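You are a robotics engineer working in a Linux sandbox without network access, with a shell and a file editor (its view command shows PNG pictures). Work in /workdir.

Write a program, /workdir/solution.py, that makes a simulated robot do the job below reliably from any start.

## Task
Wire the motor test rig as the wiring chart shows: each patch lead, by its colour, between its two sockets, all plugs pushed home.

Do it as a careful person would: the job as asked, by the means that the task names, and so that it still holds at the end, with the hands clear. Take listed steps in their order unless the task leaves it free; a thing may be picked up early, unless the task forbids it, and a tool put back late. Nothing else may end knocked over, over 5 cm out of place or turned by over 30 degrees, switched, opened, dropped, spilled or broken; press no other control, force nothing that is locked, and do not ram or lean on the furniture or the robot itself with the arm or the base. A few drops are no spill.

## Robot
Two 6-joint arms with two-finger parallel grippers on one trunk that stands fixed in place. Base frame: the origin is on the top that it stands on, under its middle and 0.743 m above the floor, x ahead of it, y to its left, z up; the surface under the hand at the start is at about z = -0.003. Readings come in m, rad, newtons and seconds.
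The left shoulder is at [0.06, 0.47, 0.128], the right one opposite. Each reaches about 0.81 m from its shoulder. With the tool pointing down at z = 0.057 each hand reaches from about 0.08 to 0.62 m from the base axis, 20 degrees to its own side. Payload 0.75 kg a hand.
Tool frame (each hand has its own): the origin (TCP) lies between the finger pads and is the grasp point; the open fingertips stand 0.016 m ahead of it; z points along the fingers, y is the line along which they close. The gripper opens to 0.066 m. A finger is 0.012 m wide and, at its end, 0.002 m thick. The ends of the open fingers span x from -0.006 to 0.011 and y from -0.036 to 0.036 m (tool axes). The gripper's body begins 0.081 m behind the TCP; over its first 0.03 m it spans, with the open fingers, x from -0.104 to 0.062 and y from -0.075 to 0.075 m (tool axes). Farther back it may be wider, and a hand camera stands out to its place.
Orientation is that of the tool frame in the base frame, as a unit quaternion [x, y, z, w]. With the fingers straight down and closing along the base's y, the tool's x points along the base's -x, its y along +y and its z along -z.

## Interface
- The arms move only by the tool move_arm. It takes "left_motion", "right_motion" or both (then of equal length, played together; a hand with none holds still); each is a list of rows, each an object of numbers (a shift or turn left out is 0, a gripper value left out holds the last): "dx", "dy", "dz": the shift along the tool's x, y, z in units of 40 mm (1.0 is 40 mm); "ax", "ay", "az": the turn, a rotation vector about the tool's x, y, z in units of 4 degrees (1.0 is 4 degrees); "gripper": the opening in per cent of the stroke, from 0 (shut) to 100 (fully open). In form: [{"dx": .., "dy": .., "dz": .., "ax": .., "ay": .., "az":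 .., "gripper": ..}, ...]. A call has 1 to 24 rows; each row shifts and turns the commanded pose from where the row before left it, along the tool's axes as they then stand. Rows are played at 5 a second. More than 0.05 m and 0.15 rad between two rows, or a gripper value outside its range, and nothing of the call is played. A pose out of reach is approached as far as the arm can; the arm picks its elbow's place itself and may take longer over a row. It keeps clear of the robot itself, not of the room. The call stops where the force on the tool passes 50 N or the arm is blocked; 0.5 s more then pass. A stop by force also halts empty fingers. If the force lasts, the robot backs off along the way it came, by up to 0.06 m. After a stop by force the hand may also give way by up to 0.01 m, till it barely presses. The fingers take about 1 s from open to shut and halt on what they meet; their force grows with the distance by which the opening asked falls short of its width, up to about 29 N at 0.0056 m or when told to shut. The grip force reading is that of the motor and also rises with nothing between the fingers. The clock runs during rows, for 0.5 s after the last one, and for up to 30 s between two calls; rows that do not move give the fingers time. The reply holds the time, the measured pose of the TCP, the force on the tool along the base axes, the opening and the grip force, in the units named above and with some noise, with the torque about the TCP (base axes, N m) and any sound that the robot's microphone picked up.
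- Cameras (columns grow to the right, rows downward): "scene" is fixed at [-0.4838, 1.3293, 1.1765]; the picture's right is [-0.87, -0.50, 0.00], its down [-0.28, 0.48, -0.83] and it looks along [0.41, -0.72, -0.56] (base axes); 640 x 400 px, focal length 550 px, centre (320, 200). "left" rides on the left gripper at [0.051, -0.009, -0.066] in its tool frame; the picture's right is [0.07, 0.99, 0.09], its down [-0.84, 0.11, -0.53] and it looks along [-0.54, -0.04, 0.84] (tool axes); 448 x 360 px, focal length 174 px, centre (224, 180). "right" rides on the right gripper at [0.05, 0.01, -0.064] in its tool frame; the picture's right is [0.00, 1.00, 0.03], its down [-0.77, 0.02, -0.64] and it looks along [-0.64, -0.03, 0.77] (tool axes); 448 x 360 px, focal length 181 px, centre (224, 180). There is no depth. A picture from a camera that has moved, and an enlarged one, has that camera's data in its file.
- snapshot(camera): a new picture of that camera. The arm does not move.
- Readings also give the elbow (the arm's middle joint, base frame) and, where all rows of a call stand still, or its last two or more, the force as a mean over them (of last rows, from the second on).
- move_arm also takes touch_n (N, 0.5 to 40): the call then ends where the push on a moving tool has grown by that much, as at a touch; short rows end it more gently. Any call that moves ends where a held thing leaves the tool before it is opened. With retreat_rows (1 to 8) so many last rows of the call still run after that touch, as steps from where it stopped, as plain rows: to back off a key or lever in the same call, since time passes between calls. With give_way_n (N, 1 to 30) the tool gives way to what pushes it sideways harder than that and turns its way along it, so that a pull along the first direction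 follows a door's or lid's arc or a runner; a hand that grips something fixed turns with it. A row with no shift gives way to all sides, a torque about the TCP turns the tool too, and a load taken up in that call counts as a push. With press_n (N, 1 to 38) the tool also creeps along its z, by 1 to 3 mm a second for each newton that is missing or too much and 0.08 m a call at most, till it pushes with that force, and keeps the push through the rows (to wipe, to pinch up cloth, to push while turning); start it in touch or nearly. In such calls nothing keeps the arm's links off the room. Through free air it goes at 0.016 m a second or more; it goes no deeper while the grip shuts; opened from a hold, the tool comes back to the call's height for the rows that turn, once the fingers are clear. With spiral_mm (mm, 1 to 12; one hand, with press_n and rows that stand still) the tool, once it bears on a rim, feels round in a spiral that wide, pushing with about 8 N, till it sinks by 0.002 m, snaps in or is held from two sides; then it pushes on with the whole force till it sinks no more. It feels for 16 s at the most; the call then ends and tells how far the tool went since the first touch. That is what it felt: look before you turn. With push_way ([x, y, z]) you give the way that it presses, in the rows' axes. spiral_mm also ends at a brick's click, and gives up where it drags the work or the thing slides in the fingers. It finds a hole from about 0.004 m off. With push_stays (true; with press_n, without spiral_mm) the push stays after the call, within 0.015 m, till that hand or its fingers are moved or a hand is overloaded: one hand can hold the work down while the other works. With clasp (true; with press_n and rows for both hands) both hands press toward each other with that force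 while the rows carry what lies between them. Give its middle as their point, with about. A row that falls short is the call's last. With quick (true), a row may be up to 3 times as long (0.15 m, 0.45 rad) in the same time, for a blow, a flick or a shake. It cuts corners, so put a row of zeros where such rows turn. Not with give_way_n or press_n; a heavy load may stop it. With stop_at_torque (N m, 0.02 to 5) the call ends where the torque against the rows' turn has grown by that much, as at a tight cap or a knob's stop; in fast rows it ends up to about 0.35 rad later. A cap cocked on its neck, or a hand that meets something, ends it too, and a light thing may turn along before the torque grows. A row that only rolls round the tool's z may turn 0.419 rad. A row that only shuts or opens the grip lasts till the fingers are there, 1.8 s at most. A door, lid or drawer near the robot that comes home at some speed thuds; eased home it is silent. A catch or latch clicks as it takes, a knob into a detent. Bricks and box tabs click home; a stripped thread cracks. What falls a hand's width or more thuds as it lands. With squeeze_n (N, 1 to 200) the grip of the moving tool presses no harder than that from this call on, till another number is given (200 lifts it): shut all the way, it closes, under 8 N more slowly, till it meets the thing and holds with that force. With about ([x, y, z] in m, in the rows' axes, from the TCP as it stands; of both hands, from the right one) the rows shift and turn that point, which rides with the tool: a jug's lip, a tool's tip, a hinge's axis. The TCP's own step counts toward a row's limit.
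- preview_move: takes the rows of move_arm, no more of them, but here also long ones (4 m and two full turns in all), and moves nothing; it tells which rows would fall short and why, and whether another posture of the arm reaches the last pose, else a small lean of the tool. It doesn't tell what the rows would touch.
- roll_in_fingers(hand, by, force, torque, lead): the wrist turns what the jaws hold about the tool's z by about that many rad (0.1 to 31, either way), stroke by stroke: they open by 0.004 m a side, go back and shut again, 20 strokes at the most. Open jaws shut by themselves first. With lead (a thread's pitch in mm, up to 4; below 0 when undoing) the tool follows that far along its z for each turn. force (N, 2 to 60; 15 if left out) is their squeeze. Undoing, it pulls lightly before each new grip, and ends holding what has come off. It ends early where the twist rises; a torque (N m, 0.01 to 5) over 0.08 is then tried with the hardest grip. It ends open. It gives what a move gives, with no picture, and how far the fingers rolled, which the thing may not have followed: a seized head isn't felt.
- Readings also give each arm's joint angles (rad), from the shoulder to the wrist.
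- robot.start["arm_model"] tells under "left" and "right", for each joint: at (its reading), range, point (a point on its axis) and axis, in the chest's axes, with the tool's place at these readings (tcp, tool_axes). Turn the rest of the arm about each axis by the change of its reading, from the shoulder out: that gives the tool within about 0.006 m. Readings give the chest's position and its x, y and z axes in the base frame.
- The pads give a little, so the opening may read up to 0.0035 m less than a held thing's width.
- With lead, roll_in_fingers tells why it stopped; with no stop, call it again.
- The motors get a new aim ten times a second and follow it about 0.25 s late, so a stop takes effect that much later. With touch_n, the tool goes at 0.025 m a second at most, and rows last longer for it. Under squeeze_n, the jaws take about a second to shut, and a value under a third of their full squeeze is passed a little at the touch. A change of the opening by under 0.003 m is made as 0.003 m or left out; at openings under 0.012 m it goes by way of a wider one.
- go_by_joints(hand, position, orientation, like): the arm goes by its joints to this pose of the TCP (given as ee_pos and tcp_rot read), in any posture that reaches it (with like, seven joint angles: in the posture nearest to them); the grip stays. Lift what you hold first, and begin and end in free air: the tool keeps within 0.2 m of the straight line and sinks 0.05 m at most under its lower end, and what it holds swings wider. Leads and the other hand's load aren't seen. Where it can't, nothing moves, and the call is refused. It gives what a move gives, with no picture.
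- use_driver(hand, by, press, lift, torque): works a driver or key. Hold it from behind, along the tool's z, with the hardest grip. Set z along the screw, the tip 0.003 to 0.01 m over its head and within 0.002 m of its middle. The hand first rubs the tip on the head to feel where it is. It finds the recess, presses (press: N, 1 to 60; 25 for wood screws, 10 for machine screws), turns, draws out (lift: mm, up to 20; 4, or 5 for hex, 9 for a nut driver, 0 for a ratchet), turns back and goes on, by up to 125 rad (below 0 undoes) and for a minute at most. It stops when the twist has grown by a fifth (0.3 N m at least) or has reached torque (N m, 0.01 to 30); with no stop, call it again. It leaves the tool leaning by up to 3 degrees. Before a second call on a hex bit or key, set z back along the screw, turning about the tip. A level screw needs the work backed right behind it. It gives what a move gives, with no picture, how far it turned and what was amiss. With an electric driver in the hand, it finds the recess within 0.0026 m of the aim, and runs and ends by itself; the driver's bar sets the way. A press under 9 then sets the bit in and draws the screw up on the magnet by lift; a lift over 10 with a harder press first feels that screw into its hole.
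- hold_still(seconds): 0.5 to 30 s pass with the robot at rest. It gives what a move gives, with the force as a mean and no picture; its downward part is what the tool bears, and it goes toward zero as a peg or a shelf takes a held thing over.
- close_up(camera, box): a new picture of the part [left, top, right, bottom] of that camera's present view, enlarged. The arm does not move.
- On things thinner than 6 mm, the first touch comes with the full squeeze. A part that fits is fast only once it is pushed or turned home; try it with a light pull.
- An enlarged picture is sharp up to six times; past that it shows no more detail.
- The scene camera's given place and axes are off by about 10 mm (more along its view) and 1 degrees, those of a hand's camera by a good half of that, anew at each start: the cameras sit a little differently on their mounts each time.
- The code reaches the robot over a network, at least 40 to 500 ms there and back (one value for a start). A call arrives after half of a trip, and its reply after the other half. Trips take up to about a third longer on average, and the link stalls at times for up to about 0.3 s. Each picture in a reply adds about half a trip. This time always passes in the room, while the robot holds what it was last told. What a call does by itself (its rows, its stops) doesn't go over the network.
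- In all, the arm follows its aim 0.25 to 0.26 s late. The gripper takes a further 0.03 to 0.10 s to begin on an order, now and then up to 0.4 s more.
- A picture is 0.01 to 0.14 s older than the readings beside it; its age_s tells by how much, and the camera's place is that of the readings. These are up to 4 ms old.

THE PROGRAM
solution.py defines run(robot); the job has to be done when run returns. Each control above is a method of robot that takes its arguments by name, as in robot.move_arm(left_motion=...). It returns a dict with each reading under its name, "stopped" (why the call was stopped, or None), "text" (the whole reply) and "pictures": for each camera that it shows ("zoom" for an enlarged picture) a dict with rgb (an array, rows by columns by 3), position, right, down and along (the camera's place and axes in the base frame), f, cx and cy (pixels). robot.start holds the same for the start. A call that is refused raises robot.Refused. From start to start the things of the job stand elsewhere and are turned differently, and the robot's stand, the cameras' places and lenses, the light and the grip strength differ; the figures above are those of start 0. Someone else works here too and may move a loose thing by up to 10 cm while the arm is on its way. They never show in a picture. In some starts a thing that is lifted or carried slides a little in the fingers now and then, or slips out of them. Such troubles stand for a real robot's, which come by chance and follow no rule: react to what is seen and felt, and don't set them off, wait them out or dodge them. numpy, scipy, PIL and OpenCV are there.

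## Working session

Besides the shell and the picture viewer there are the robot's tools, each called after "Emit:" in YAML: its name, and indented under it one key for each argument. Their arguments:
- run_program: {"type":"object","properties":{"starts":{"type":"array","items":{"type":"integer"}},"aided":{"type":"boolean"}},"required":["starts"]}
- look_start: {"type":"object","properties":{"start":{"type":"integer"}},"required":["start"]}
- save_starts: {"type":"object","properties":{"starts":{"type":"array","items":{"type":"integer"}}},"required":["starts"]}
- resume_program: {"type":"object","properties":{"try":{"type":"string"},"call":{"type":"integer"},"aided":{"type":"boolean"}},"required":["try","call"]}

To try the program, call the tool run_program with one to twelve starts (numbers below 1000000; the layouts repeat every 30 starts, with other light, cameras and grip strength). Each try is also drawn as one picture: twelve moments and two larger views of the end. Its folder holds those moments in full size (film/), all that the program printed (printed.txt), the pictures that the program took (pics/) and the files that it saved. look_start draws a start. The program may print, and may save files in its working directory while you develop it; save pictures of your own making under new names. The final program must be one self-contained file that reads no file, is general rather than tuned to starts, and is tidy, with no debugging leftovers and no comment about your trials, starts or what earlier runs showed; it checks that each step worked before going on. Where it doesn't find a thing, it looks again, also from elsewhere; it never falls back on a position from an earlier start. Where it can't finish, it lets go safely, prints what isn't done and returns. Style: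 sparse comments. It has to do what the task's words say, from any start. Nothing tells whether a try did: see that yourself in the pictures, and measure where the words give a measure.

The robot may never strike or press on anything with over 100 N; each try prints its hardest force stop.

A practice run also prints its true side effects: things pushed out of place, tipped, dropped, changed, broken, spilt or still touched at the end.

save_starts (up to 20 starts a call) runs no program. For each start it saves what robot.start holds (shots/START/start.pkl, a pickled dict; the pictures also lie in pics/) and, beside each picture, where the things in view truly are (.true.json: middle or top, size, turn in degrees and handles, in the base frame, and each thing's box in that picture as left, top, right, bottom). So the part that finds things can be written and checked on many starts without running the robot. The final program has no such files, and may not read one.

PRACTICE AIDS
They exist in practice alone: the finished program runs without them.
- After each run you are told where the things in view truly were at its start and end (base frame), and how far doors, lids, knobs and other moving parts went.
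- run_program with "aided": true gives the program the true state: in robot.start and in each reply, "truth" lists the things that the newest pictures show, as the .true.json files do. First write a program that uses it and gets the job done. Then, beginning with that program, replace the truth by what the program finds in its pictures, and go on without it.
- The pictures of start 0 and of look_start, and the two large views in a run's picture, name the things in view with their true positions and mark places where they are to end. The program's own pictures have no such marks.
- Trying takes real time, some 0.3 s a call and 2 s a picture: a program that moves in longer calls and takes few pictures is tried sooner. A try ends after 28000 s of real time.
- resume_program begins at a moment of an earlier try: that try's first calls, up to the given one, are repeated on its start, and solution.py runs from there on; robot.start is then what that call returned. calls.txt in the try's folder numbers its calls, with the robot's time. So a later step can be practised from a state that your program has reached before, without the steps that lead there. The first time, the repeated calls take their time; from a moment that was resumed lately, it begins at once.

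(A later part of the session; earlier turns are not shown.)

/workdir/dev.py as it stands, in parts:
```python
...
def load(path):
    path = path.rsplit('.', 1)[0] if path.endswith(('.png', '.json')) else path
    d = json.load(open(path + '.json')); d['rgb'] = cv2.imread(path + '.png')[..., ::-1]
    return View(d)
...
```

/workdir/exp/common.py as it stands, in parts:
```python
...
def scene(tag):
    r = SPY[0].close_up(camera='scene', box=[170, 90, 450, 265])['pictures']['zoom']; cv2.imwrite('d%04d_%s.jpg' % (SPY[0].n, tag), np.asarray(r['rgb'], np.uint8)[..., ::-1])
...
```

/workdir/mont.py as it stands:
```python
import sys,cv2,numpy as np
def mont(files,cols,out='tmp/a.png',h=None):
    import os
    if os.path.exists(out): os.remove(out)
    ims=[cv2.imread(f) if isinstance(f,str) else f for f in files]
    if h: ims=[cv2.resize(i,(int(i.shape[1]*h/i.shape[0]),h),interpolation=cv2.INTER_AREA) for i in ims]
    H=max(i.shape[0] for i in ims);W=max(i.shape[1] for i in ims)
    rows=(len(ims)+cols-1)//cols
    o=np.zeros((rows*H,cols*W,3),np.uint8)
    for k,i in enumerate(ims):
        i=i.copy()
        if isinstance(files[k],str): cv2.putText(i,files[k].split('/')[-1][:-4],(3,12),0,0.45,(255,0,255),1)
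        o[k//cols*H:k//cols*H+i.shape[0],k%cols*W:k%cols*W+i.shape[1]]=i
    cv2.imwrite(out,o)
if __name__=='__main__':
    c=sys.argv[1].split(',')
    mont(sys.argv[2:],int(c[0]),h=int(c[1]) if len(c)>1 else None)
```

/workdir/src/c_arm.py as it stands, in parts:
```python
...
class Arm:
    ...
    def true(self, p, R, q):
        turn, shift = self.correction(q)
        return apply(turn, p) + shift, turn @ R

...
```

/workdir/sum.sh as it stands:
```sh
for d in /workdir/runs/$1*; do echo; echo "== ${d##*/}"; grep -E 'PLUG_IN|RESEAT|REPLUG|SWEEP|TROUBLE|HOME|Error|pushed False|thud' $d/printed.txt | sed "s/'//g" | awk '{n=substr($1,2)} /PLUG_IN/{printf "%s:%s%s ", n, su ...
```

Emit:
run_program:
  starts: [31,32,34,35,39,40,41,49,33,42,43,46]
  aided: true

```text
start 31: the program ran to its end; ended at 1796 s after 954 calls; force stops 0; side effects: none; picture: runs/038_start31/film.png
truly, at the start (base frame, m): red patch lead middle [0.365, -0.418, -0.003]; red banana plug middle [0.309, -0.342, 0.0], turned 19.0 degrees; red banana plug middle [0.364, -0.314, 0.0], turned -6.0 degrees; yellow patch lead middle [0.17, 0.058, -0.003]; yellow banana plug middle [0.114, -0.035, 0.0], turned -22.0 degrees; yellow banana plug middle [0.16, -0.033, 0.0], turned -28.0 degrees; green patch lead middle [0.509, -0.354, -0.003]; green banana plug middle [0.44, -0.3, 0.0], turned 36.0 degrees; green banana plug middle [0.442, -0.27, 0.0], turned 42.0 degrees; white patch lead middle [0.43, 0.27, -0.003]; white banana plug middle [0.41, 0.164, 0.0], turned -10.0 degrees; white banana plug middle [0.489, 0.186, 0.0], turned 27.0 degrees; blue patch lead middle [0.279, 0.231, -0.003]; blue banana plug middle [0.288, 0.11, 0.0], turned 8.0 degrees;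 blue banana plug middle [0.366, 0.192, 0.0], turned 33.0 degrees; black patch lead middle [0.214, -0.331, -0.003]
truly, at the end (base frame, m): red patch lead middle [0.323, -0.019, 0.098]; red banana plug middle [0.257, -0.061, 0.055], turned 114.0 degrees; red banana plug middle [0.36, -0.055, 0.055], turned -169.0 degrees; yellow patch lead middle [0.327, -0.047, 0.09]; yellow banana plug middle [0.354, 0.042, 0.055], turned -47.0 degrees; yellow banana plug middle [0.362, -0.102, 0.055], turned 119.0 degrees; green patch lead middle [0.301, 0.0, 0.077]; green banana plug middle [0.252, 0.036, 0.055], turned 137.0 degrees; green banana plug middle [0.357, -0.005, 0.055], turned -162.0 degrees; white patch lead middle [0.221, -0.099, 0.089]; white banana plug middle [0.263, -0.157, 0.055], turned 98.0 degrees; white banana plug middle [0.255, -0.011, 0.055], turned 43.0 degrees; blue patch lead middle [0.328, -0.208, 0.068]; blue banana plug middle [0.365, -0.151, 0.055], turned 116.0 degrees; blue banana plug middle [0.266, -0.205, 0.055], turned -64.0 degrees; black patch lead middle [0.326, -0.144, 0.074]

start 32: the program ran to its end; ended at 887 s after 476 calls; force stops 3, the hardest at 50 N; side effects: none; picture: runs/038_start32/film.png
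truly, at the start (base frame, m): red patch lead middle [0.434, -0.348, 0.001]; red banana plug middle [0.371, -0.27, 0.005], turned 24.0 degrees; red banana plug middle [0.421, -0.244, 0.005], turned 22.0 degrees; yellow patch lead middle [0.28, 0.274, 0.001]; yellow banana plug middle [0.259, 0.234, 0.005], turned 21.0 degrees; yellow banana plug middle [0.244, 0.154, 0.005], turned -30.0 degrees; green patch lead middle [0.54, -0.258, 0.003]; green banana plug middle [0.452, -0.192, 0.005], turned 56.0 degrees; green banana plug middle [0.471, -0.221, 0.005], turned 74.0 degrees; white patch lead middle [0.49, 0.295, 0.001]; white banana plug middle [0.435, 0.243, 0.005], turned -25.0 degrees; white banana plug middle [0.496, 0.166, 0.005], turned 1.0 degrees; blue patch lead middle [0.354, 0.296, 0.001]; blue banana plug middle [0.388, 0.186, 0.005], turned 36.0 degrees; blue banana plug middle [0.387, 0.228, 0.005], turned 4.0 degrees; black patch lead middle [0.298, -0.303, 0.001]
truly, at the end (base frame, m): red patch lead middle [0.434, -0.348, 0.001]; red banana plug middle [0.371, -0.27, 0.005], turned 24.0 degrees; red banana plug middle [0.421, -0.244, 0.005], turned 22.0 degrees; yellow patch lead middle [0.274, 0.265, 0.001]; yellow banana plug middle [0.241, 0.232, 0.005], turned 4.0 degrees; yellow banana plug middle [0.212, 0.154, 0.005], turned -39.0 degrees; green patch lead middle [0.485, 0.325, 0.151]; green banana plug middle [0.484, 0.249, 0.069], turned -148.0 degrees; green banana plug middle [0.448, 0.355, 0.07], turned -149.0 degrees; white banana plug middle [0.496, 0.167, 0.005], turned -2.0 degrees; blue patch lead middle [0.355, 0.297, 0.001]; black patch lead middle [0.298, -0.303, 0.001]; black banana plug middle [0.22, -0.273, 0.005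], turned 60.0 degrees; black banana plug middle [0.22, -0.224, 0.005], turned 34.0 degrees; motor test rig middle [0.414, 0.217, 0.04], turned -137.0 degrees; round card deck middle [0.292, 0.447, 0.008], turned -111.0 degrees

start 34: the program ran to its end; ended at 125 s after 56 calls; force stops 0; side effects: none; picture: runs/038_start34/film.png
truly, at the start (base frame, m): red patch lead middle [0.307, -0.395, -0.003]; red banana plug middle [0.284, -0.303, 0.001], turned -14.0 degrees; red banana plug middle [0.363, -0.295, 0.001], turned -21.0 degrees; yellow patch lead middle [0.211, 0.208, -0.003]; yellow banana plug middle [0.122, 0.133, 0.001], turned -25.0 degrees; yellow banana plug middle [0.287, 0.108, 0.001], turned 28.0 degrees; green patch lead middle [0.428, -0.363, -0.003]; green banana plug middle [0.388, -0.284, 0.001], turned 0.0 degrees; green banana plug middle [0.442, -0.251, 0.001], turned 5.0 degrees; white patch lead middle [0.397, 0.223, -0.003]; white banana plug middle [0.426, 0.127, 0.001], turned 29.0 degrees; white banana plug middle [0.462, 0.147, 0.001], turned 29.0 degrees; blue patch lead middle [0.316, 0.212, -0.003]; blue banana plug middle [0.314, 0.122, 0.001], turned 21.0 degrees; blue banana plug middle [0.369, 0.115, 0.001], turned 24.0 degrees; black patch lead middle [0.051, -0.269, -0.003]
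truly, at the end (base frame, m): red patch lead middle [0.307, -0.395, -0.003]; red banana plug middle [0.284, -0.303, 0.001], turned -14.0 degrees; red banana plug middle [0.363, -0.295, 0.001], turned -21.0 degrees; yellow patch lead middle [0.211, 0.208, -0.003]; yellow banana plug middle [0.122, 0.133, 0.001], turned -25.0 degrees; yellow banana plug middle [0.287, 0.108, 0.001], turned 28.0 degrees; green patch lead middle [0.428, -0.363, -0.003]; green banana plug middle [0.388, -0.284, 0.001], turned 0.0 degrees; green banana plug middle [0.442, -0.251, 0.001], turned 5.0 degrees; white patch lead middle [0.397, 0.223, -0.003]; white banana plug middle [0.426, 0.127, 0.001], turned 29.0 degrees; blue patch lead middle [0.316, 0.212, -0.003]; blue banana plug middle [0.314, 0.122, 0.001], turned 21.0 degrees; blue banana plug middle [0.369, 0.115, 0.001], turned 24.0 degrees; black patch lead middle [0.051, -0.269, -0.003]; black banana plug middle [0.096, -0.179, 0.001], turned -39.0 degrees

start 35: the program ran to its end; ended at 1676 s after 914 calls; force stops 0; side effects: none; picture: runs/038_start35/film.png
truly, at the start (base frame, m): red patch lead middle [0.413, -0.302, -0.005]; red banana plug middle [0.351, -0.209, -0.002], turned 23.0 degrees; red banana plug middle [0.459, -0.211, -0.002], turned -6.0 degrees; yellow patch lead middle [0.238, 0.262, -0.005]; yellow banana plug middle [0.171, 0.191, -0.002], turned -31.0 degrees; yellow banana plug middle [0.207, 0.169, -0.002], turned -31.0 degrees; green patch lead middle [0.444, -0.318, -0.005]; green banana plug middle [0.443, -0.222, -0.002], turned -12.0 degrees; green banana plug middle [0.484, -0.228, -0.002], turned -8.0 degrees; white patch lead middle [0.421, 0.278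, -0.005]; white banana plug middle [0.445, 0.18, -0.002], turned 22.0 degrees; white banana plug middle [0.47, 0.201, -0.002], turned 30.0 degrees; blue patch lead middle [0.388, 0.275, -0.002]; blue banana plug middle [0.331, 0.187, -0.002], turned -36.0 degrees; blue banana plug middle [0.318, 0.232, -0.002], turned -64.0 degrees; black patch lead middle [0.216, -0.302, -0.002]
truly, at the end (base frame, m): red patch lead middle [0.29, 0.041, 0.089]; red banana plug middle [0.369, 0.01, 0.046], turned 117.0 degrees; red banana plug middle [0.277, 0.01, 0.047], turned 133.0 degrees; yellow patch lead middle [0.345, 0.024, 0.083]; yellow banana plug middle [0.369, 0.097, 0.046], turned 106.0 degrees; yellow banana plug middle [0.368, -0.033, 0.046], turned 113.0 degrees; green patch lead middle [0.294, 0.055, 0.07]; green banana plug middle [0.369, 0.054, 0.046], turned -120.0 degrees; green banana plug middle [0.277, 0.097, 0.046], turned 137.0 degrees; white patch lead middle [0.295, -0.02, 0.062]; white banana plug middle [0.276, -0.076, 0.047], turned -137.0 degrees; white banana plug middle [0.277, 0.055, 0.046], turned 116.0 degrees; blue patch lead middle [0.345, -0.136, 0.081]; blue banana plug middle [0.368, -0.077, 0.046], turned 19.0 degrees; blue banana plug middle [0.276, -0.119, 0.046], turned 84.0 degrees; black patch lead middle [0.334, -0.079, 0.06]

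start 39: the program ran to its end; ended at 1878 s after 1076 calls; force stops 0; side effects: none; picture: runs/038_start39/film.png
truly, at the start (base frame, m): red patch lead middle [0.268, -0.336, 0.002]; red banana plug middle [0.237, -0.216, 0.005], turned 10.0 degrees; red banana plug middle [0.292, -0.274, 0.005], turned 9.0 degrees; yellow patch lead middle [0.201, 0.285, 0.002]; yellow banana plug middle [0.134, 0.198, 0.005], turned -32.0 degrees; yellow banana plug middle [0.185, 0.202, 0.005], turned -34.0 degrees; green patch lead middle [0.44, -0.32, 0.002]; green banana plug middle [0.356, -0.274, 0.005], turned 61.0 degrees; green banana plug middle [0.396, -0.228, 0.005], turned 32.0 degrees; white patch lead middle [0.357, 0.241, 0.002]; white banana plug middle [0.308, 0.125, 0.005], turned -39.0 degrees; white banana plug middle [0.43, 0.198, 0.005], turned 14.0 degrees; blue patch lead middle [0.333, 0.273, 0.003]; blue banana plug middle [0.26, 0.213, 0.005], turned -46.0 degrees; blue banana plug middle [0.272, 0.196, 0.005], turned -44.0 degrees; black patch lead middle [0.101, -0.247, 0.002]
truly, at the end (base frame, m): red patch lead middle [0.2, -0.012, 0.092]; red banana plug middle [0.282, -0.014, 0.055], turned -143.0 degrees; red banana plug middle [0.189, -0.008, 0.055], turned 125.0 degrees; yellow patch lead middle [0.282, -0.016, 0.078]; yellow banana plug middle [0.287, 0.075, 0.055], turned 95.0 degrees; yellow banana plug middle [0.279, -0.057, 0.055], turned 118.0 degrees; green patch lead middle [0.215, 0.044, 0.077]; green banana plug middle [0.284, 0.032, 0.055], turned -54.0 degrees; green banana plug middle [0.193, 0.08, 0.055], turned -2.0 degrees; white patch lead middle [0.171, -0.031, 0.103]; white banana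 plug middle [0.184, -0.097, 0.055], turned -155.0 degrees; white banana plug middle [0.191, 0.037, 0.055], turned 115.0 degrees; blue patch lead middle [0.208, -0.095, 0.078]; blue banana plug middle [0.181, -0.14, 0.055], turned -40.0 degrees; blue banana plug middle [0.277, -0.102, 0.055], turned 138.0 degrees; black patch lead middle [0.259, -0.082, 0.084]

start 40: the program ran to its end; ended at 1552 s after 855 calls; force stops 0; side effects: none; picture: runs/038_start40/film.png
truly, at the start (base frame, m): red patch lead middle [0.354, -0.417, 0.002]; red banana plug middle [0.346, -0.321, 0.004], turned -4.0 degrees; red banana plug middle [0.384, -0.318, 0.004], turned -5.0 degrees; yellow patch lead middle [0.12, 0.09, 0.001]; yellow banana plug middle [0.109, -0.014, 0.004], turned 25.0 degrees; yellow banana plug middle [0.226, 0.049, 0.004], turned 79.0 degrees; green patch lead middle [0.462, -0.421, 0.001]; green banana plug middle [0.4, -0.355, 0.004], turned 16.0 degrees; green banana plug middle [0.454, -0.307, 0.004], turned 15.0 degrees; white patch lead middle [0.533, 0.198, 0.001]; white banana plug middle [0.462, 0.126, 0.004], turned -33.0 degrees; white banana plug middle [0.497, 0.104, 0.004], turned -33.0 degrees; blue patch lead middle [0.412, 0.185, 0.001]; blue banana plug middle [0.35, 0.105, 0.004], turned -26.0 degrees; blue banana plug middle [0.388, 0.087, 0.004], turned -26.0 degrees; black patch lead middle [0.297, -0.435, 0.002]
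truly, at the end (base frame, m): red patch lead middle [0.306, -0.05, 0.087]; red banana plug middle [0.361, -0.099, 0.058], turned 74.0 degrees; red banana plug middle [0.26, -0.095, 0.058], turned 131.0 degrees; yellow patch lead middle [0.382, -0.077, 0.089]; yellow banana plug middle [0.365, -0.003, 0.058], turned 97.0 degrees; yellow banana plug middle [0.36, -0.145, 0.058], turned 74.0 degrees; green patch lead middle [0.304, -0.048, 0.073]; green banana plug middle [0.363, -0.05, 0.058], turned -15.0 degrees; green banana plug middle [0.264, 0.001, 0.058], turned 81.0 degrees; white patch lead middle [0.243, -0.146, 0.09]; white banana plug middle [0.256, -0.191, 0.058], turned 31.0 degrees; white banana plug middle [0.262, -0.046, 0.058], turned 41.0 degrees; blue patch lead middle [0.28, -0.198, 0.078]; blue banana plug middle [0.358, -0.194, 0.058], turned -73.0 degrees; blue banana plug middle [0.255, -0.237, 0.058], turned 111.0 degrees; black patch lead middle [0.287, -0.219, 0.089]

start 41: the program ran to its end; ended at 1659 s after 968 calls; force stops 0; side effects: none; picture: runs/038_start41/film.png
truly, at the start (base frame, m): red patch lead middle [0.463, -0.398, 0.0]; red banana plug middle [0.416, -0.371, 0.0], turned 24.0 degrees; red banana plug middle [0.366, -0.327, 0.001], turned 52.0 degrees; yellow patch lead middle [0.188, 0.143, -0.003]; yellow banana plug middle [0.136, 0.059, 0.0], turned -24.0 degrees; yellow banana plug middle [0.173, 0.047, 0.0], turned -17.0 degrees; green patch lead middle [0.531, -0.373, -0.003]; green banana plug middle [0.473, -0.318, 0.0], turned 22.0 degrees; green banana plug middle [0.47, -0.283, 0.0], turned 42.0 degrees; white patch lead middle [0.438, 0.249, -0.003]; white banana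 plug middle [0.453, 0.186, 0.0], turned 23.0 degrees; white banana plug middle [0.407, 0.156, 0.0], turned -1.0 degrees; blue patch lead middle [0.288, 0.182, -0.003]; blue banana plug middle [0.307, 0.106, 0.0], turned 56.0 degrees; blue banana plug middle [0.358, 0.098, 0.0], turned 28.0 degrees; black patch lead middle [0.177, -0.291, -0.003]
truly, at the end (base frame, m): red patch lead middle [0.351, -0.05, 0.075]; red banana plug middle [0.31, -0.081, 0.05], turned 122.0 degrees; red banana plug middle [0.404, -0.075, 0.05], turned -8.0 degrees; yellow patch lead middle [0.397, -0.042, 0.137]; yellow banana plug middle [0.406, -0.118, 0.05], turned -114.0 degrees; yellow banana plug middle [0.398, 0.013, 0.05], turned -57.0 degrees; green patch lead middle [0.33, -0.047, 0.081]; green banana plug middle [0.401, -0.03, 0.05], turned -69.0 degrees; green banana plug middle [0.305, 0.007, 0.05], turned 102.0 degrees; white patch lead middle [0.31, -0.103, 0.084]; white banana plug middle [0.308, -0.036, 0.05], turned -52.0 degrees; white banana plug middle [0.316, -0.169, 0.05], turned -66.0 degrees; blue patch lead middle [0.367, -0.18, 0.07]; blue banana plug middle [0.318, -0.213, 0.05], turned 67.0 degrees; blue banana plug middle [0.409, -0.164, 0.05], turned -64.0 degrees; black patch lead middle [0.376, -0.183, 0.067]

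start 49: the program ran to its end; ended at 1811 s after 961 calls; force stops 0; side effects: none; picture: runs/038_start49/film.png
truly, at the start (base frame, m): red patch lead middle [0.342, -0.357, -0.001]; red banana plug middle [0.264, -0.282, 0.002], turned 38.0 degrees; red banana plug middle [0.31, -0.27, 0.002], turned 40.0 degrees; yellow patch lead middle [0.189, 0.246, -0.001]; yellow banana plug middle [0.226, 0.144, 0.002], turned 24.0 degrees; yellow banana plug middle [0.266, 0.194, 0.002], turned 57.0 degrees; green patch lead middle [0.417, -0.407, -0.001]; green banana plug middle [0.39, -0.286, 0.002], turned 5.0 degrees; green banana plug middle [0.474, -0.343, 0.002], turned -14.0 degrees; white patch lead middle [0.405, 0.275, -0.001]; white banana plug middle [0.392, 0.161, 0.002], turned 5.0 degrees; white banana plug middle [0.486, 0.208, 0.002], turned 31.0 degrees; blue patch lead middle [0.329, 0.226, -0.001]; blue banana plug middle [0.31, 0.127, 0.002], turned 1.0 degrees; blue banana plug middle [0.352, 0.128, 0.002], turned 1.0 degrees; black patch lead middle [0.293, -0.392, -0.001]
truly, at the end (base frame, m): red patch lead middle [0.281, -0.013, 0.083]; red banana plug middle [0.338, -0.058, 0.057], turned 118.0 degrees; red banana plug middle [0.235, -0.06, 0.057], turned 109.0 degrees; yellow patch lead middle [0.316, -0.035, 0.11]; yellow banana plug middle [0.339, -0.105, 0.057], turned -109.0 degrees; yellow banana plug middle [0.336, 0.04, 0.057], turned -33.0 degrees; green patch lead middle [0.292, 0.035, 0.071]; green banana plug middle [0.337, -0.008, 0.057], turned 10.0 degrees; green banana plug middle [0.233, 0.037, 0.057], turned -178.0 degrees; white patch lead middle [0.221, -0.084, 0.085]; white banana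 plug middle [0.238, -0.158, 0.057], turned -122.0 degrees; white banana plug middle [0.234, -0.011, 0.057], turned -45.0 degrees; blue patch lead middle [0.279, -0.155, 0.08]; blue banana plug middle [0.341, -0.155, 0.057], turned -19.0 degrees; blue banana plug middle [0.239, -0.205, 0.057], turned 116.0 degrees; black patch lead middle [0.291, -0.176, 0.087]

start 33: the program ran to its end; ended at 2195 s after 1209 calls; force stops 0; side effects: none; picture: runs/038_start33/film.png
truly, at the start (base frame, m): red patch lead middle [0.33, -0.356, 0.001]; red banana plug middle [0.311, -0.253, 0.005], turned 5.0 degrees; red banana plug middle [0.347, -0.267, 0.005], turned 10.0 degrees; yellow patch lead middle [0.136, 0.084, 0.001]; yellow banana plug middle [0.158, -0.006, 0.005], turned 33.0 degrees; yellow banana plug middle [0.208, 0.005, 0.005], turned 42.0 degrees; green patch lead middle [0.404, -0.348, 0.001]; green banana plug middle [0.369, -0.235, 0.005], turned 5.0 degrees; green banana plug middle [0.435, -0.286, 0.005], turned 33.0 degrees; white patch lead middle [0.409, 0.289, 0.001]; white banana plug middle [0.349, 0.209, 0.005], turned -48.0 degrees; white banana plug middle [0.398, 0.194, 0.005], turned -21.0 degrees; blue patch lead middle [0.254, 0.294, 0.001]; blue banana plug middle [0.298, 0.195, 0.005], turned 37.0 degrees; blue banana plug middle [0.283, 0.244, 0.006], turned -34.0 degrees; black patch lead middle [0.091, -0.222, 0.001]
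truly, at the end (base frame, m): red patch lead middle [0.303, 0.024, 0.078]; red banana plug middle [0.378, 0.005, 0.056], turned -36.0 degrees; red banana plug middle [0.281, -0.001, 0.056], turned 126.0 degrees; yellow patch lead middle [0.357, 0.031, 0.08]; yellow banana plug middle [0.372, 0.097, 0.056], turned -63.0 degrees; yellow banana plug middle [0.381, -0.04, 0.056], turned -54.0 degrees; green patch lead middle [0.321, 0.106, 0.072]; green banana plug middle [0.375, 0.052, 0.056], turned -133.0 degrees; green banana plug middle [0.275, 0.09, 0.056], turned 95.0 degrees; white patch lead middle [0.256, -0.044, 0.06]; white banana plug middle [0.278, 0.045, 0.058], turned 98.0 degrees; white banana plug middle [0.287, -0.093, 0.056], turned 83.0 degrees; blue patch lead middle [0.318, -0.14, 0.096]; blue banana plug middle [0.384, -0.087, 0.056], turned -27.0 degrees; blue banana plug middle [0.29, -0.138, 0.056], turned 98.0 degrees; black patch lead middle [0.31, -0.099, 0.083]

start 42: the program ran to its end; ended at 2198 s after 1241 calls; force stops 0; side effects: none; picture: runs/038_start42/film.png
truly, at the start (base frame, m): red patch lead middle [0.353, -0.41, 0.001]; red banana plug middle [0.329, -0.303, 0.005], turned 0.0 degrees; red banana plug middle [0.414, -0.329, 0.005], turned -12.0 degrees; yellow patch lead middle [0.23, 0.067, 0.001]; yellow banana plug middle [0.158, -0.002, 0.005], turned -34.0 degrees; yellow banana plug middle [0.193, -0.026, 0.005], turned -34.0 degrees; green patch lead middle [0.473, -0.454, 0.002]; green banana plug middle [0.463, -0.365, 0.005], turned 20.0 degrees; green banana plug middle [0.489, -0.358, 0.005], turned -7.0 degrees; white patch lead middle [0.461, 0.174, 0.001]; white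 banana plug middle [0.47, 0.069, 0.005], turned 41.0 degrees; white banana plug middle [0.501, 0.106, 0.005], turned -18.0 degrees; blue patch lead middle [0.335, 0.192, 0.001]; blue banana plug middle [0.324, 0.117, 0.005], turned 36.0 degrees; blue banana plug middle [0.35, 0.084, 0.005], turned -4.0 degrees; black patch lead middle [0.173, -0.3, 0.001]
truly, at the end (base frame, m): red patch lead middle [0.315, -0.084, 0.074]; red banana plug middle [0.389, -0.101, 0.057], turned -67.0 degrees; red banana plug middle [0.29, -0.102, 0.057], turned 39.0 degrees; yellow patch lead middle [0.392, -0.108, 0.081]; yellow banana plug middle [0.388, -0.008, 0.057], turned 127.0 degrees; yellow banana plug middle [0.389, -0.147, 0.057], turned 65.0 degrees; green patch lead middle [0.315, -0.058, 0.074]; green banana plug middle [0.289, -0.009, 0.057], turned 85.0 degrees; green banana plug middle [0.388, -0.054, 0.057], turned 163.0 degrees; white patch lead middle [0.265, -0.132, 0.073]; white banana plug middle [0.291, -0.196, 0.057], turned 28.0 degrees; white banana plug middle [0.29, -0.055, 0.057], turned 44.0 degrees; blue patch lead middle [0.364, -0.25, 0.089]; blue banana plug middle [0.292, -0.241, 0.057], turned 66.0 degrees; blue banana plug middle [0.39, -0.195, 0.057], turned -116.0 degrees; black patch lead middle [0.345, -0.209, 0.085]

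start 43: the program ran to its end; ended at 1987 s after 1024 calls; force stops 0; side effects: none; picture: runs/038_start43/film.png
truly, at the start (base frame, m): red patch lead middle [0.341, -0.487, -0.003]; red banana plug middle [0.328, -0.398, 0.001], turned -12.0 degrees; red banana plug middle [0.359, -0.387, 0.001], turned 3.0 degrees; yellow patch lead middle [0.132, 0.133, -0.003]; yellow banana plug middle [0.131, 0.031, 0.001], turned 21.0 degrees; yellow banana plug middle [0.237, 0.087, 0.001], turned 59.0 degrees; green patch lead middle [0.435, -0.452, -0.003]; green banana plug middle [0.423, -0.367, 0.001], turned -21.0 degrees; green banana plug middle [0.465, -0.351, 0.001], turned -11.0 degrees; white patch lead middle [0.408, 0.193, -0.002]; white banana plug middle [0.395, 0.097, 0.001], turned 1.0 degrees; white banana plug middle [0.434, 0.099, 0.001], turned 4.0 degrees; blue patch lead middle [0.362, 0.178, -0.002]; blue banana plug middle [0.309, 0.096, 0.001], turned -22.0 degrees; blue banana plug middle [0.345, 0.083, 0.001], turned -19.0 degrees; black patch lead middle [0.169, -0.243, -0.003]
truly, at the end (base frame, m): red patch lead middle [0.308, -0.082, 0.082]; red banana plug middle [0.29, -0.102, 0.049], turned 148.0 degrees; red banana plug middle [0.381, -0.101, 0.049], turned 94.0 degrees; yellow patch lead middle [0.338, -0.092, 0.096]; yellow banana plug middle [0.382, -0.143, 0.049], turned 92.0 degrees; yellow banana plug middle [0.38, -0.015, 0.049], turned 121.0 degrees; green patch lead middle [0.328, -0.073, 0.075]; green banana plug middle [0.289, -0.015, 0.049], turned 97.0 degrees; green banana plug middle [0.381, -0.057, 0.049], turned -99.0 degrees; white patch lead middle [0.28, -0.089, 0.087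]; white banana plug middle [0.291, -0.188, 0.049], turned 77.0 degrees; white banana plug middle [0.29, -0.058, 0.049], turned 3.0 degrees; blue patch lead middle [0.313, -0.187, 0.069]; blue banana plug middle [0.382, -0.187, 0.049], turned -15.0 degrees; blue banana plug middle [0.292, -0.23, 0.049], turned 101.0 degrees; black patch lead middle [0.361, -0.192, 0.076]

start 46: the program ran to its end; ended at 1782 s after 968 calls; force stops 0; side effects: none; picture: runs/038_start46/film.png
truly, at the start (base frame, m): red patch lead middle [0.277, -0.42, -0.001]; red banana plug middle [0.322, -0.302, 0.001], turned -27.0 degrees; red banana plug middle [0.344, -0.404, 0.002], turned -49.0 degrees; yellow patch lead middle [0.113, 0.067, -0.002]; yellow banana plug middle [0.116, -0.012, 0.001], turned 47.0 degrees; yellow banana plug middle [0.148, -0.031, 0.001], turned 6.0 degrees; green patch lead middle [0.439, -0.348, -0.002]; green banana plug middle [0.395, -0.27, 0.001], turned 20.0 degrees; green banana plug middle [0.409, -0.253, 0.001], turned 25.0 degrees; white patch lead middle [0.395, 0.152, -0.002]; white banana plug middle [0.415, 0.064, 0.001], turned 38.0 degrees; white banana plug middle [0.44, 0.067, 0.001], turned 16.0 degrees; blue patch lead middle [0.316, 0.162, -0.002]; blue banana plug middle [0.273, 0.067, 0.001], turned -12.0 degrees; blue banana plug middle [0.319, 0.074, 0.001], turned -21.0 degrees; black patch lead middle [0.205, -0.351, -0.001]
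truly, at the end (base frame, m): red patch lead middle [0.282, -0.124, 0.063]; red banana plug middle [0.311, -0.096, 0.048], turned 79.0 degrees; red banana plug middle [0.222, -0.095, 0.048], turned -131.0 degrees; yellow patch lead middle [0.33, -0.1, 0.085]; yellow banana plug middle [0.311, -0.012, 0.048], turned 141.0 degrees; yellow banana plug middle [0.31, -0.137, 0.048], turned 118.0 degrees; green patch lead middle [0.234, -0.061, 0.08]; green banana plug middle [0.223, -0.011, 0.048], turned 120.0 degrees; green banana plug middle [0.311, -0.053, 0.048], turned 176.0 degrees; white patch lead middle [0.219, -0.122, 0.081]; white banana plug middle [0.221, -0.179, 0.048], turned 172.0 degrees; white banana plug middle [0.222, -0.052, 0.051], turned 127.0 degrees; blue patch lead middle [0.29, -0.221, 0.066]; blue banana plug middle [0.31, -0.18, 0.048], turned 69.0 degrees; blue banana plug middle [0.221, -0.22, 0.048], turned 82.0 degrees; black patch lead middle [0.297, -0.148, 0.08]
```

```bash
cd /workdir && sh sum.sh 038
```

```text
== 038_start31
73:gre6 139:gre1 218:blu11 275:blu4 
 291: no free way for the left arm [meet, travel] 
 293: no free way for the left arm [meet, travel] 
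 295: no free way for the left arm [meet, travel] 305:blu4 365:red8 426:red2 487:bla9 557:bla5 sw 623:yel0 692:yel3 
 726: no loose yellow plug was found [plug_in, find] 731:yel3 793:whi7 855:whi10 
[949 1788s] HOME 12 {0, 1, 2, 3, 4, 5, 6
== 038_start32
64:gre6 sw 
 113: the plug has turned in the fingers [plug_in, enter] 128:gre6 185:gre1 
 246: the left arm was stopped: stopped in row 7 (left hand): the force on the tool passed its limit at 50 N (the r 
 248: the left arm was stopped: stopped in row 3 (left hand): the force on the tool passed its limit at 50 N (the r 
 251: the left arm was stopped: stopped in row 3 (left hand): the force on the tool passed its limit at 50 N (the r 
 262: the rig isnt seen [regroup, follow_rig] 263:blu11 
[268 489s]    ! None [heard: thud]
 307: no loose blue plug was found [plug_in, find] 
 316: the rig isnt seen [regroup, follow_rig] 317:blu11 
 361: no loose blue plug was found [plug_in, find] 
 370: the rig isnt seen [regroup, follow_rig] 371:blu11 
 415: no loose blue plug was found [plug_in, find] 
 424: the rig isnt seen [regroup, follow_rig] 425:blu11 
 469: no loose blue plug was found [plug_in, find] 
    job = begin(robot); log(job.order())
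== 038_start33
74:gre6 131:gre1 203:blu11 267:blu4 333:red8 sw sw sw sw 439:red2 506:bla9 566:bla5 628:yel0 699:yel3 765:whi7 sw sw sw sw 876:RESEAT7 nosnap 901:whi10 sw sw sw sw 1045:REPLUG7 sw sw 1128:RESEAT7 nosnap 
[1204 2188s] HOME 12 {1, 2, 3, 4, 5, 6, 
== 038_start34

 55: the right arm was stopped: stopped in row 21 (right hand): the arm was blocked; the commanded pose is now the 
    job = begin(robot); log(job.order())
== 038_start35
66:gre6 127:gre1 190:blu11 256:blu4 313:red8 389:red2 445:bla9 521:bla5 
 542: no free way for the left arm [meet, travel] 
 544: no free way for the left arm [meet, travel] 
 546: no free way for the left arm [meet, travel] 557:bla5 630:yel0 695:yel3 758:whi7 817:whi10 
[909 1668s] HOME 12 {0, 1, 2, 3, 4, 5, 6
== 038_start39
96:gre6 sw 160:gre1 215:blu11 271:blu4 320:red8 392:red2 447:bla9 516:bla5 575:yel0 629:yel3 sw 705:whi7 sw 
 760: the plug isnt seen in the right hand [sight_plug, measure] 809:RESEAT7 nosnap 843:whi10 nosnap 927:RESEAT10 
 933: the right hand missed the plug [regrip, take_hold] 940:whi10 
[1071 1870s] HOME 12 {0, 1, 2, 3, 4, 5, 
== 038_start40
81:gre6 143:gre1 201:blu11 263:blu4 320:red8 379:red2 444:bla9 465:bla9 523:bla5 582:yel0 643:yel3 697:whi7 759:whi10 
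[850 1545s] HOME 12 {0, 1, 2, 3, 4, 5, 6
== 038_start41
74:gre6 sw 142:gre1 210:blu11 267:blu4 335:red8 354:red8 419:red2 482:bla9 557:bla5 623:yel0 688:yel3 741:whi7 sw sw sw sw 844:whi10 sw sw 
[963 1653s] HOME 12 {0, 1, 2, 3, 4, 5, 6
== 038_start42
79:gre6 143:gre1 214:blu11 278:blu4 353:red8 373:red8 449:red2 514:bla9 588:bla5 679:yel0 737:yel3 809:whi7 sw sw sw sw 918:RESEAT7 nosnap 954:REPLUG7 sw sw 1036:RESEAT7 nosnap 1064:whi10 1184:RESEAT3 nosnap 
[1236 2191s] HOME 12 {0, 1, 2, 4, 5, 6, 
== 038_start43
79:gre6 149:gre1 201:blu11 268:blu4 303:blu4 363:red8 382:red8 441:red2 500:bla9 sw sw sw sw 606:bla5 
 664: no loose black plug was found [plug_in, find] 669:bla5 735:yel0 790:yel3 871:whi7 929:whi10 
[1019 1980s] HOME 12 {0, 1, 2, 3, 4, 5, 
== 038_start46
95:gre6 167:gre1 228:blu11 284:blu4 347:red8 sw 420:red2 
[449 910s]    ! None [heard: thud]479:bla9 560:bla5 633:yel0 701:yel3 756:whi7 827:RESEAT7 nosnap 861:whi10 
[963 1776s] HOME 12 {0, 1, 2, 3, 4, 5, 6
== 038_start49
64:gre6 131:gre1 195:blu11 263:blu4 331:red8 402:red2 466:bla9 487:bla9 548:bla5 611:yel0 672:yel3 sw 735:whi7 
 766: no free way for the left arm [park, travel] 
 769: no free way for the left arm [park, travel] 784:whi7 851:whi10 sw 
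[956 1804s] HOME 12 {0, 1, 2, 3, 4, 5, 6
```

```bash
cd /workdir && cat log.sh; grep -v '^$' runs/038_start34/printed.txt | cut -c1-260 | head -40; tail -8 runs/038_start34/calls.txt | cut -c1-300; ls runs/038_start34 runs/038_start34/pics | head -60
```

```text
grep . /workdir/runs/$1/printed.txt | awk -v a=$2 -v b=$3 '/^\[/{n=substr($1,2)+0} n>=a&&n<=b' | tr -s ' ' | cut -c1-${W:-170}
[54 108s]  survey [ 0.446 -0.231 -0.005] ['red [ 0.365 -0.293  0.002] [ 0.38  0.93 -0.01] 0.66', 'green [ 0.389 -0.281  0.001] [-0.02  1.    0.01] 0.69']
[55 108s]    ! stopped in row 21 (right hand): the arm was blocked; the commanded pose is now the measured one []
[55 125s] TROUBLE the right arm was stopped: stopped in row 21 (right hand): the arm was blocked; the commanded pose is now the measured one ['face', 'travel', 'follow', 'play']
[56 125s] Traceback (most recent call last):
  File "solution.py", line 1730, in run
    try: main(SPY[0])
         ~~~~^^^^^^^^
  File "solution.py", line 1818, in main
    job = begin(robot); log(job.order()); job.wire(); job.clear_hands(); log('HOME', len(job.home), job.home); save_state(job); scene('end')
  File "solution.py", line 1778, in begin
    job = Job(robot); job.prepare(); log('prepared', job.rig.p, job.rig.yaw, job.rig.scale); return job
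                      ~~~~~~~~~~~^^
  File "solution.py", line 1067, in prepare
    self.take_stock()
    ~~~~~~~~~~~~~~~^^
  File "solution.py", line 1104, in take_stock
    self.survey(spot, COLOURS)
    ~~~~~~~~~~~^^^^^^^^^^^^^^^
  File "solution.py", line 1749, in g
    r = f(*a, **kw)
  File "solution.py", line 1086, in survey
    view = self.room.view(arm, patch(spot, (0.105, 0.105, 0)))
  File "solution.py", line 977, in view
    self.face(arm, points, way, 0.2)
    ~~~~~~~~~^^^^^^^^^^^^^^^^^^^^^^^
  File "solution.py", line 974, in face
    self.travel(arm, q[best], cost + barred(self.clearance(arm, q[best], STROKE) - 0.012), STROKE)
    ~~~~~~~~~~~^^^^^^^^^^^^^^^^^^^^^^^^^^^^^^^^^^^^^^^^^^^^^^^^^^^^^^^^^^^^^^^^^^^^^^^^^^^^^^^^^^^
  File "solution.py", line 935, in travel
    arm.follow(path, opening=opening)
    ~~~~~~~~~~^^^^^^^^^^^^^^^^^^^^^^^
  File "solution.py", line 452, in follow
    self.play(aims, **options)
    ~~~~~~~~~^^^^^^^^^^^^^^^^^
  File "solution.py", line 436, in play
    raise Trouble(f"the {self.side} arm was stopped: {why}")
<run_path>.Trouble: the right arm was stopped: stopped in row 21 (right hand): the arm was blocked; the commanded pose is now the measured one
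49 94.7 s move_arm
50 95.8 s go_by_joints
51 103.8 s move_arm
52 104.2 s close_up
53 108.5 s move_arm
54 108.9 s close_up
55 124.6 s move_arm
56 125.0 s close_up
runs/038_start34:
calls.txt
d0054_1_survey.jpg
d0056_trouble.jpg
film
film.png
pics
printed.txt
solution.py
v0054_survey.pkl

runs/038_start34/pics:
000_left.json
000_left.png
000_right.json
000_right.png
000_scene.json
000_scene.png
010_zoom.json
010_zoom.png
012_zoom.json
012_zoom.png
013_zoom.json
013_zoom.png
014_zoom.json
014_zoom.png
015_zoom.json
015_zoom.png
017_zoom.json
017_zoom.png
019_right.json
019_right.png
022_right.json
022_right.png
025_right.json
025_right.png
027_right.json
027_right.png
030_right.json
030_right.png
032_right.json
032_right.png
035_right.json
035_right.png
038_right.json
038_right.png
043_left.json
043_left.png
045_left.json
045_left.png
048_left.json
048_left.png
050_left.json
050_left.png
053_left.json
053_left.png
055_left.json
055_left.png
058_left.json
058_left.png
```

View /workdir/runs/038_start34/film.png

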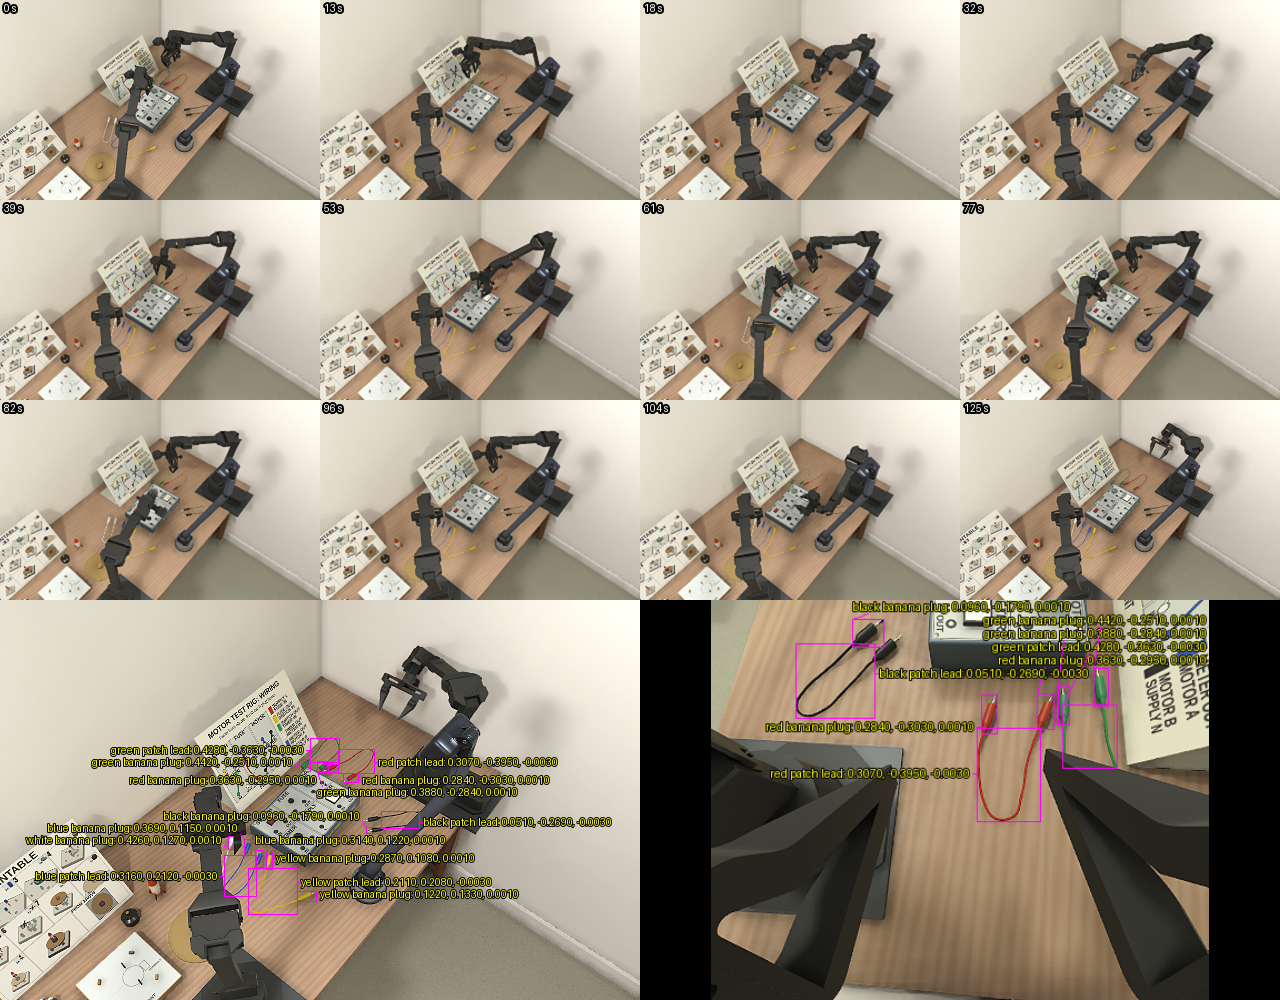

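```bash
cd /workdir && cp solution.py tmp/dev038.py && cat > solution.py <<'E'
def run(robot):
    for k in ('right_ee_pos','right_joint angles','right_contact_force','right_elbow','time_s','stopped'): print(k, robot.start.get(k))
    print(robot.start.get('text')[-400:])
E
ls runs/038_start34/film; python3 mont.py 2 runs/038_start34/d0054_1_survey.jpg runs/038_start34/film/$(ls runs/038_start34/film | sed -n 12p)
```

```text
00_0s.png
01_13s.png
02_18s.png
03_32s.png
04_39s.png
05_53s.png
06_61s.png
07_77s.png
08_82s.png
09_96s.png
10_104s.png
11_125s.png
```

Emit:
resume_program:
  try: "038_start34"
  call: 54
  aided: true

```text
start 34: the program ran to its end; ended at 109 s after 0 calls; force stops 0; side effects: none; picture: runs/039_start34/film.png
truly, at the start (base frame, m): red patch lead middle [0.307, -0.395, -0.003]; red banana plug middle [0.284, -0.303, 0.001], turned -14.0 degrees; red banana plug middle [0.363, -0.295, 0.001], turned -21.0 degrees; yellow patch lead middle [0.211, 0.208, -0.003]; yellow banana plug middle [0.122, 0.133, 0.001], turned -25.0 degrees; yellow banana plug middle [0.287, 0.108, 0.001], turned 28.0 degrees; green patch lead middle [0.428, -0.363, -0.003]; green banana plug middle [0.388, -0.284, 0.001], turned 0.0 degrees; green banana plug middle [0.442, -0.251, 0.001], turned 5.0 degrees; white patch lead middle [0.397, 0.223, -0.003]; white banana plug middle [0.426, 0.127, 0.001], turned 29.0 degrees; white banana plug middle [0.462, 0.147, 0.001], turned 29.0 degrees; blue patch lead middle [0.316, 0.212, -0.003]; blue banana plug middle [0.314, 0.122, 0.001], turned 21.0 degrees; blue banana plug middle [0.369, 0.115, 0.001], turned 24.0 degrees; black patch lead middle [0.051, -0.269, -0.003]
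truly, at the end (base frame, m): red patch lead middle [0.307, -0.395, -0.003]; red banana plug middle [0.284, -0.303, 0.001], turned -14.0 degrees; red banana plug middle [0.363, -0.295, 0.001], turned -21.0 degrees; yellow patch lead middle [0.211, 0.208, -0.003]; yellow banana plug middle [0.122, 0.133, 0.001], turned -25.0 degrees; yellow banana plug middle [0.287, 0.108, 0.001], turned 28.0 degrees; green patch lead middle [0.428, -0.363, -0.003]; green banana plug middle [0.388, -0.284, 0.001], turned 0.0 degrees; green banana plug middle [0.442, -0.251, 0.001], turned 5.0 degrees; white patch lead middle [0.397, 0.223, -0.003]; white banana plug middle [0.426, 0.127, 0.001], turned 29.0 degrees; white banana plug middle [0.462, 0.147, 0.001], turned 29.0 degrees; blue patch lead middle [0.316, 0.212, -0.003]; blue banana plug middle [0.314, 0.122, 0.001], turned 21.0 degrees; blue banana plug middle [0.369, 0.115, 0.001], turned 24.0 degrees; black patch lead middle [0.051, -0.269, -0.003]
right_ee_pos [0.3227, -0.2595, 0.283]
right_joint angles [0.747, -0.22, 0.0, 1.648, -0.119, 1.48, 0.796]
right_contact_force [5.0, 7.6, 4.7]
right_elbow [0.0548, -0.475, 0.434]
time_s 108.9
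stopped None
2.70 times; it has an f, cx and cy of its own
```

Emit:
resume_program:
  try: "038_start34"
  call: 55
  aided: true

```text
start 34: the program ran to its end; ended at 125 s after 0 calls; force stops 0; side effects: none; picture: runs/040_start34/film.png
truly, at the start (base frame, m): red patch lead middle [0.307, -0.395, -0.003]; red banana plug middle [0.284, -0.303, 0.001], turned -14.0 degrees; red banana plug middle [0.363, -0.295, 0.001], turned -21.0 degrees; yellow patch lead middle [0.211, 0.208, -0.003]; yellow banana plug middle [0.122, 0.133, 0.001], turned -25.0 degrees; yellow banana plug middle [0.287, 0.108, 0.001], turned 28.0 degrees; green patch lead middle [0.428, -0.363, -0.003]; green banana plug middle [0.388, -0.284, 0.001], turned 0.0 degrees; green banana plug middle [0.442, -0.251, 0.001], turned 5.0 degrees; white patch lead middle [0.397, 0.223, -0.003]; white banana plug middle [0.426, 0.127, 0.001], turned 29.0 degrees; white banana plug middle [0.462, 0.147, 0.001], turned 29.0 degrees; blue patch lead middle [0.316, 0.212, -0.003]; blue banana plug middle [0.314, 0.122, 0.001], turned 21.0 degrees; blue banana plug middle [0.369, 0.115, 0.001], turned 24.0 degrees; black patch lead middle [0.051, -0.269, -0.003]
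truly, at the end (base frame, m): red patch lead middle [0.307, -0.395, -0.003]; red banana plug middle [0.284, -0.303, 0.001], turned -14.0 degrees; red banana plug middle [0.363, -0.295, 0.001], turned -21.0 degrees; yellow patch lead middle [0.211, 0.208, -0.003]; yellow banana plug middle [0.122, 0.133, 0.001], turned -25.0 degrees; yellow banana plug middle [0.287, 0.108, 0.001], turned 28.0 degrees; green patch lead middle [0.428, -0.363, -0.003]; green banana plug middle [0.388, -0.284, 0.001], turned 0.0 degrees; green banana plug middle [0.442, -0.251, 0.001], turned 5.0 degrees; white patch lead middle [0.397, 0.223, -0.003]; white banana plug middle [0.426, 0.127, 0.001], turned 29.0 degrees; white banana plug middle [0.462, 0.147, 0.001], turned 29.0 degrees; blue patch lead middle [0.316, 0.212, -0.003]; blue banana plug middle [0.314, 0.122, 0.001], turned 21.0 degrees; blue banana plug middle [0.369, 0.115, 0.001], turned 24.0 degrees; black patch lead middle [0.051, -0.269, -0.003]
right_ee_pos [0.2573, -0.4683, 0.2038]
right_joint angles [-0.665, -0.293, 0.0, 2.224, 0.691, 1.812, 0.757]
right_contact_force [1.1, -1.3, -2.4]
right_elbow [0.0372, -0.452, 0.4321]
time_s 124.6
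stopped stopped in row 21 (right hand): the arm was blocked; the commanded pose is now the measured one
52, 0.4321]
right joints allow a turn about the tool's z of: [2.269, -3.665]
the right forearm leant on something, up to 46 N
chest position: [-0.0002, -0.0001, 0.1279]
chest axes: [[1.0, -0.0002, 0.0], [0.0002, 1.0, 0.0], [0.0, 0.0, 1.0]]
hardest press of base, trunk or arm so far: 45 N
stops so far: 1
stopped in row 21 (right hand): the arm was blocked; the commanded pose is now the measured one
```

View /workdir/tmp/a.png

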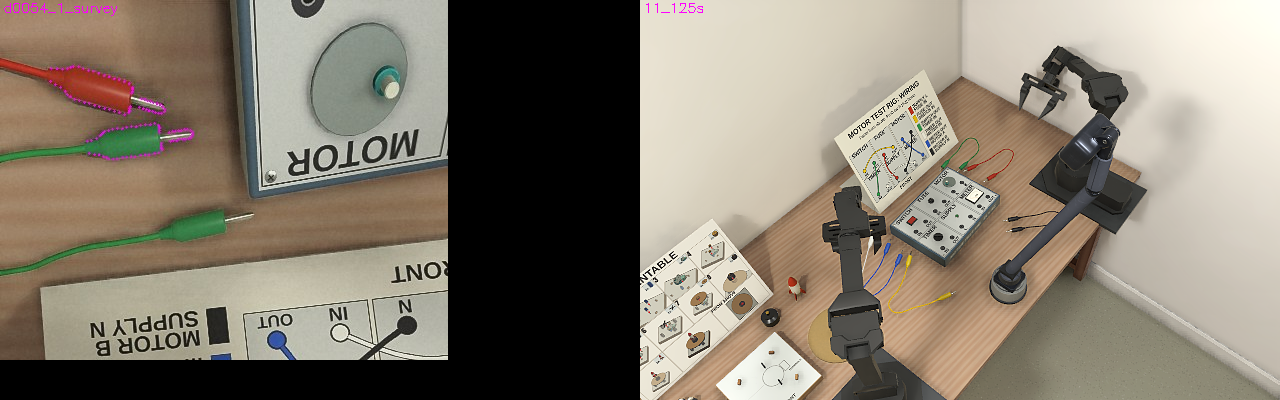

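```bash
cd /workdir && cat dev.py | head -50; ls shots | head -30; python3 - <<'E'
import json,glob
for n in (4,0):
    f=sorted(glob.glob(f'/workdir/shots/{n}/pics/*scene.true.json'))[0]
    d=json.load(open(f))
    d=d if isinstance(d,list) else d.get('things',d)
    print(n,[(t.get('name'),t.get('middle') or t.get('top'),t.get('size')) for t in d if 'plug' not in t.get('name') and 'lead' not in t.get('name')])
E
```

```text
import json, glob, pickle, sys, os, time
for _f in sorted(glob.glob('/workdir/src/*.py')): exec(open(_f).read())
from mont import mont
np.set_printoptions(precision=4, suppress=True, linewidth=180)
def load(path):
    path = path.rsplit('.', 1)[0] if path.endswith(('.png', '.json')) else path
    d = json.load(open(path + '.json')); d['rgb'] = cv2.imread(path + '.png')[..., ::-1]
    return View(d)
class FakeRobot:
    Refused = RuntimeError
    def __init__(self, s): self.start = pickle.load(open(f'/workdir/shots/{s}/start.pkl', 'rb'))
def cal_arms(run):
    import re
    rb = FakeRobot(int(re.search(r'start(\d+)', run).group(1))); arms = [Arm(rb, 'left'), Arm(rb, 'right')]
    C = eval([l for l in open(run + '/printed.txt') if l.startswith('CAL=')][0][4:])
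    for a, e in zip(arms, C['e']): a.errors = np.array(e)
    rig = Rig(); rig.p = np.array(C['p']); rig.yaw = C['yaw']; rig.scale = C['s']
    return arms, rig
def cal_load(path, a):
    v = load(path); R = v.R @ a.mount[1].T; p = v.p - R @ a.mount[0]; q = inverse(a.shoulder, p, R)
    v.arm, v.raw = a, (q, v.p, v.R); v.hand = (*a.true(p, R, q), 0.012); v.p, v.R = a.camera(*v.raw)
    return v
def views(run, name='views.pkl'):
    out = []
    for d in pickle.load(open(run + '/' + name, 'rb')):
        v = View.__new__(View); v.__dict__.update(d); out.append(v)
    return out
RUNS=sorted(glob.glob('/workdir/runs/02[67]*'))
def rig_of(r):
    C = eval([l for l in open(r + '/printed.txt') if l.startswith('CAL=')][0][4:]); rig = Rig(); rig.p = np.array(C['p']); rig.yaw = C['yaw']; rig.scale = C['s']; return rig
def undump(f):
    d = pickle.load(open(f, 'rb')); V = []
    for e in d['views']:
        v = View.__new__(View); v.__dict__.update(e); v.rgb = cv2.imdecode(e['jpg'], 1); V.append(v)
    for k in ('guess', 'fit'):
        if k in d: d[k] = Plug(**d[k])
    return V, d
exec(open('/workdir/exp/common.py').read())
0
1
10
11
12
13
14
15
16
17
18
19
2
3
4
5
6
7
8
9
4 []
0 []
```

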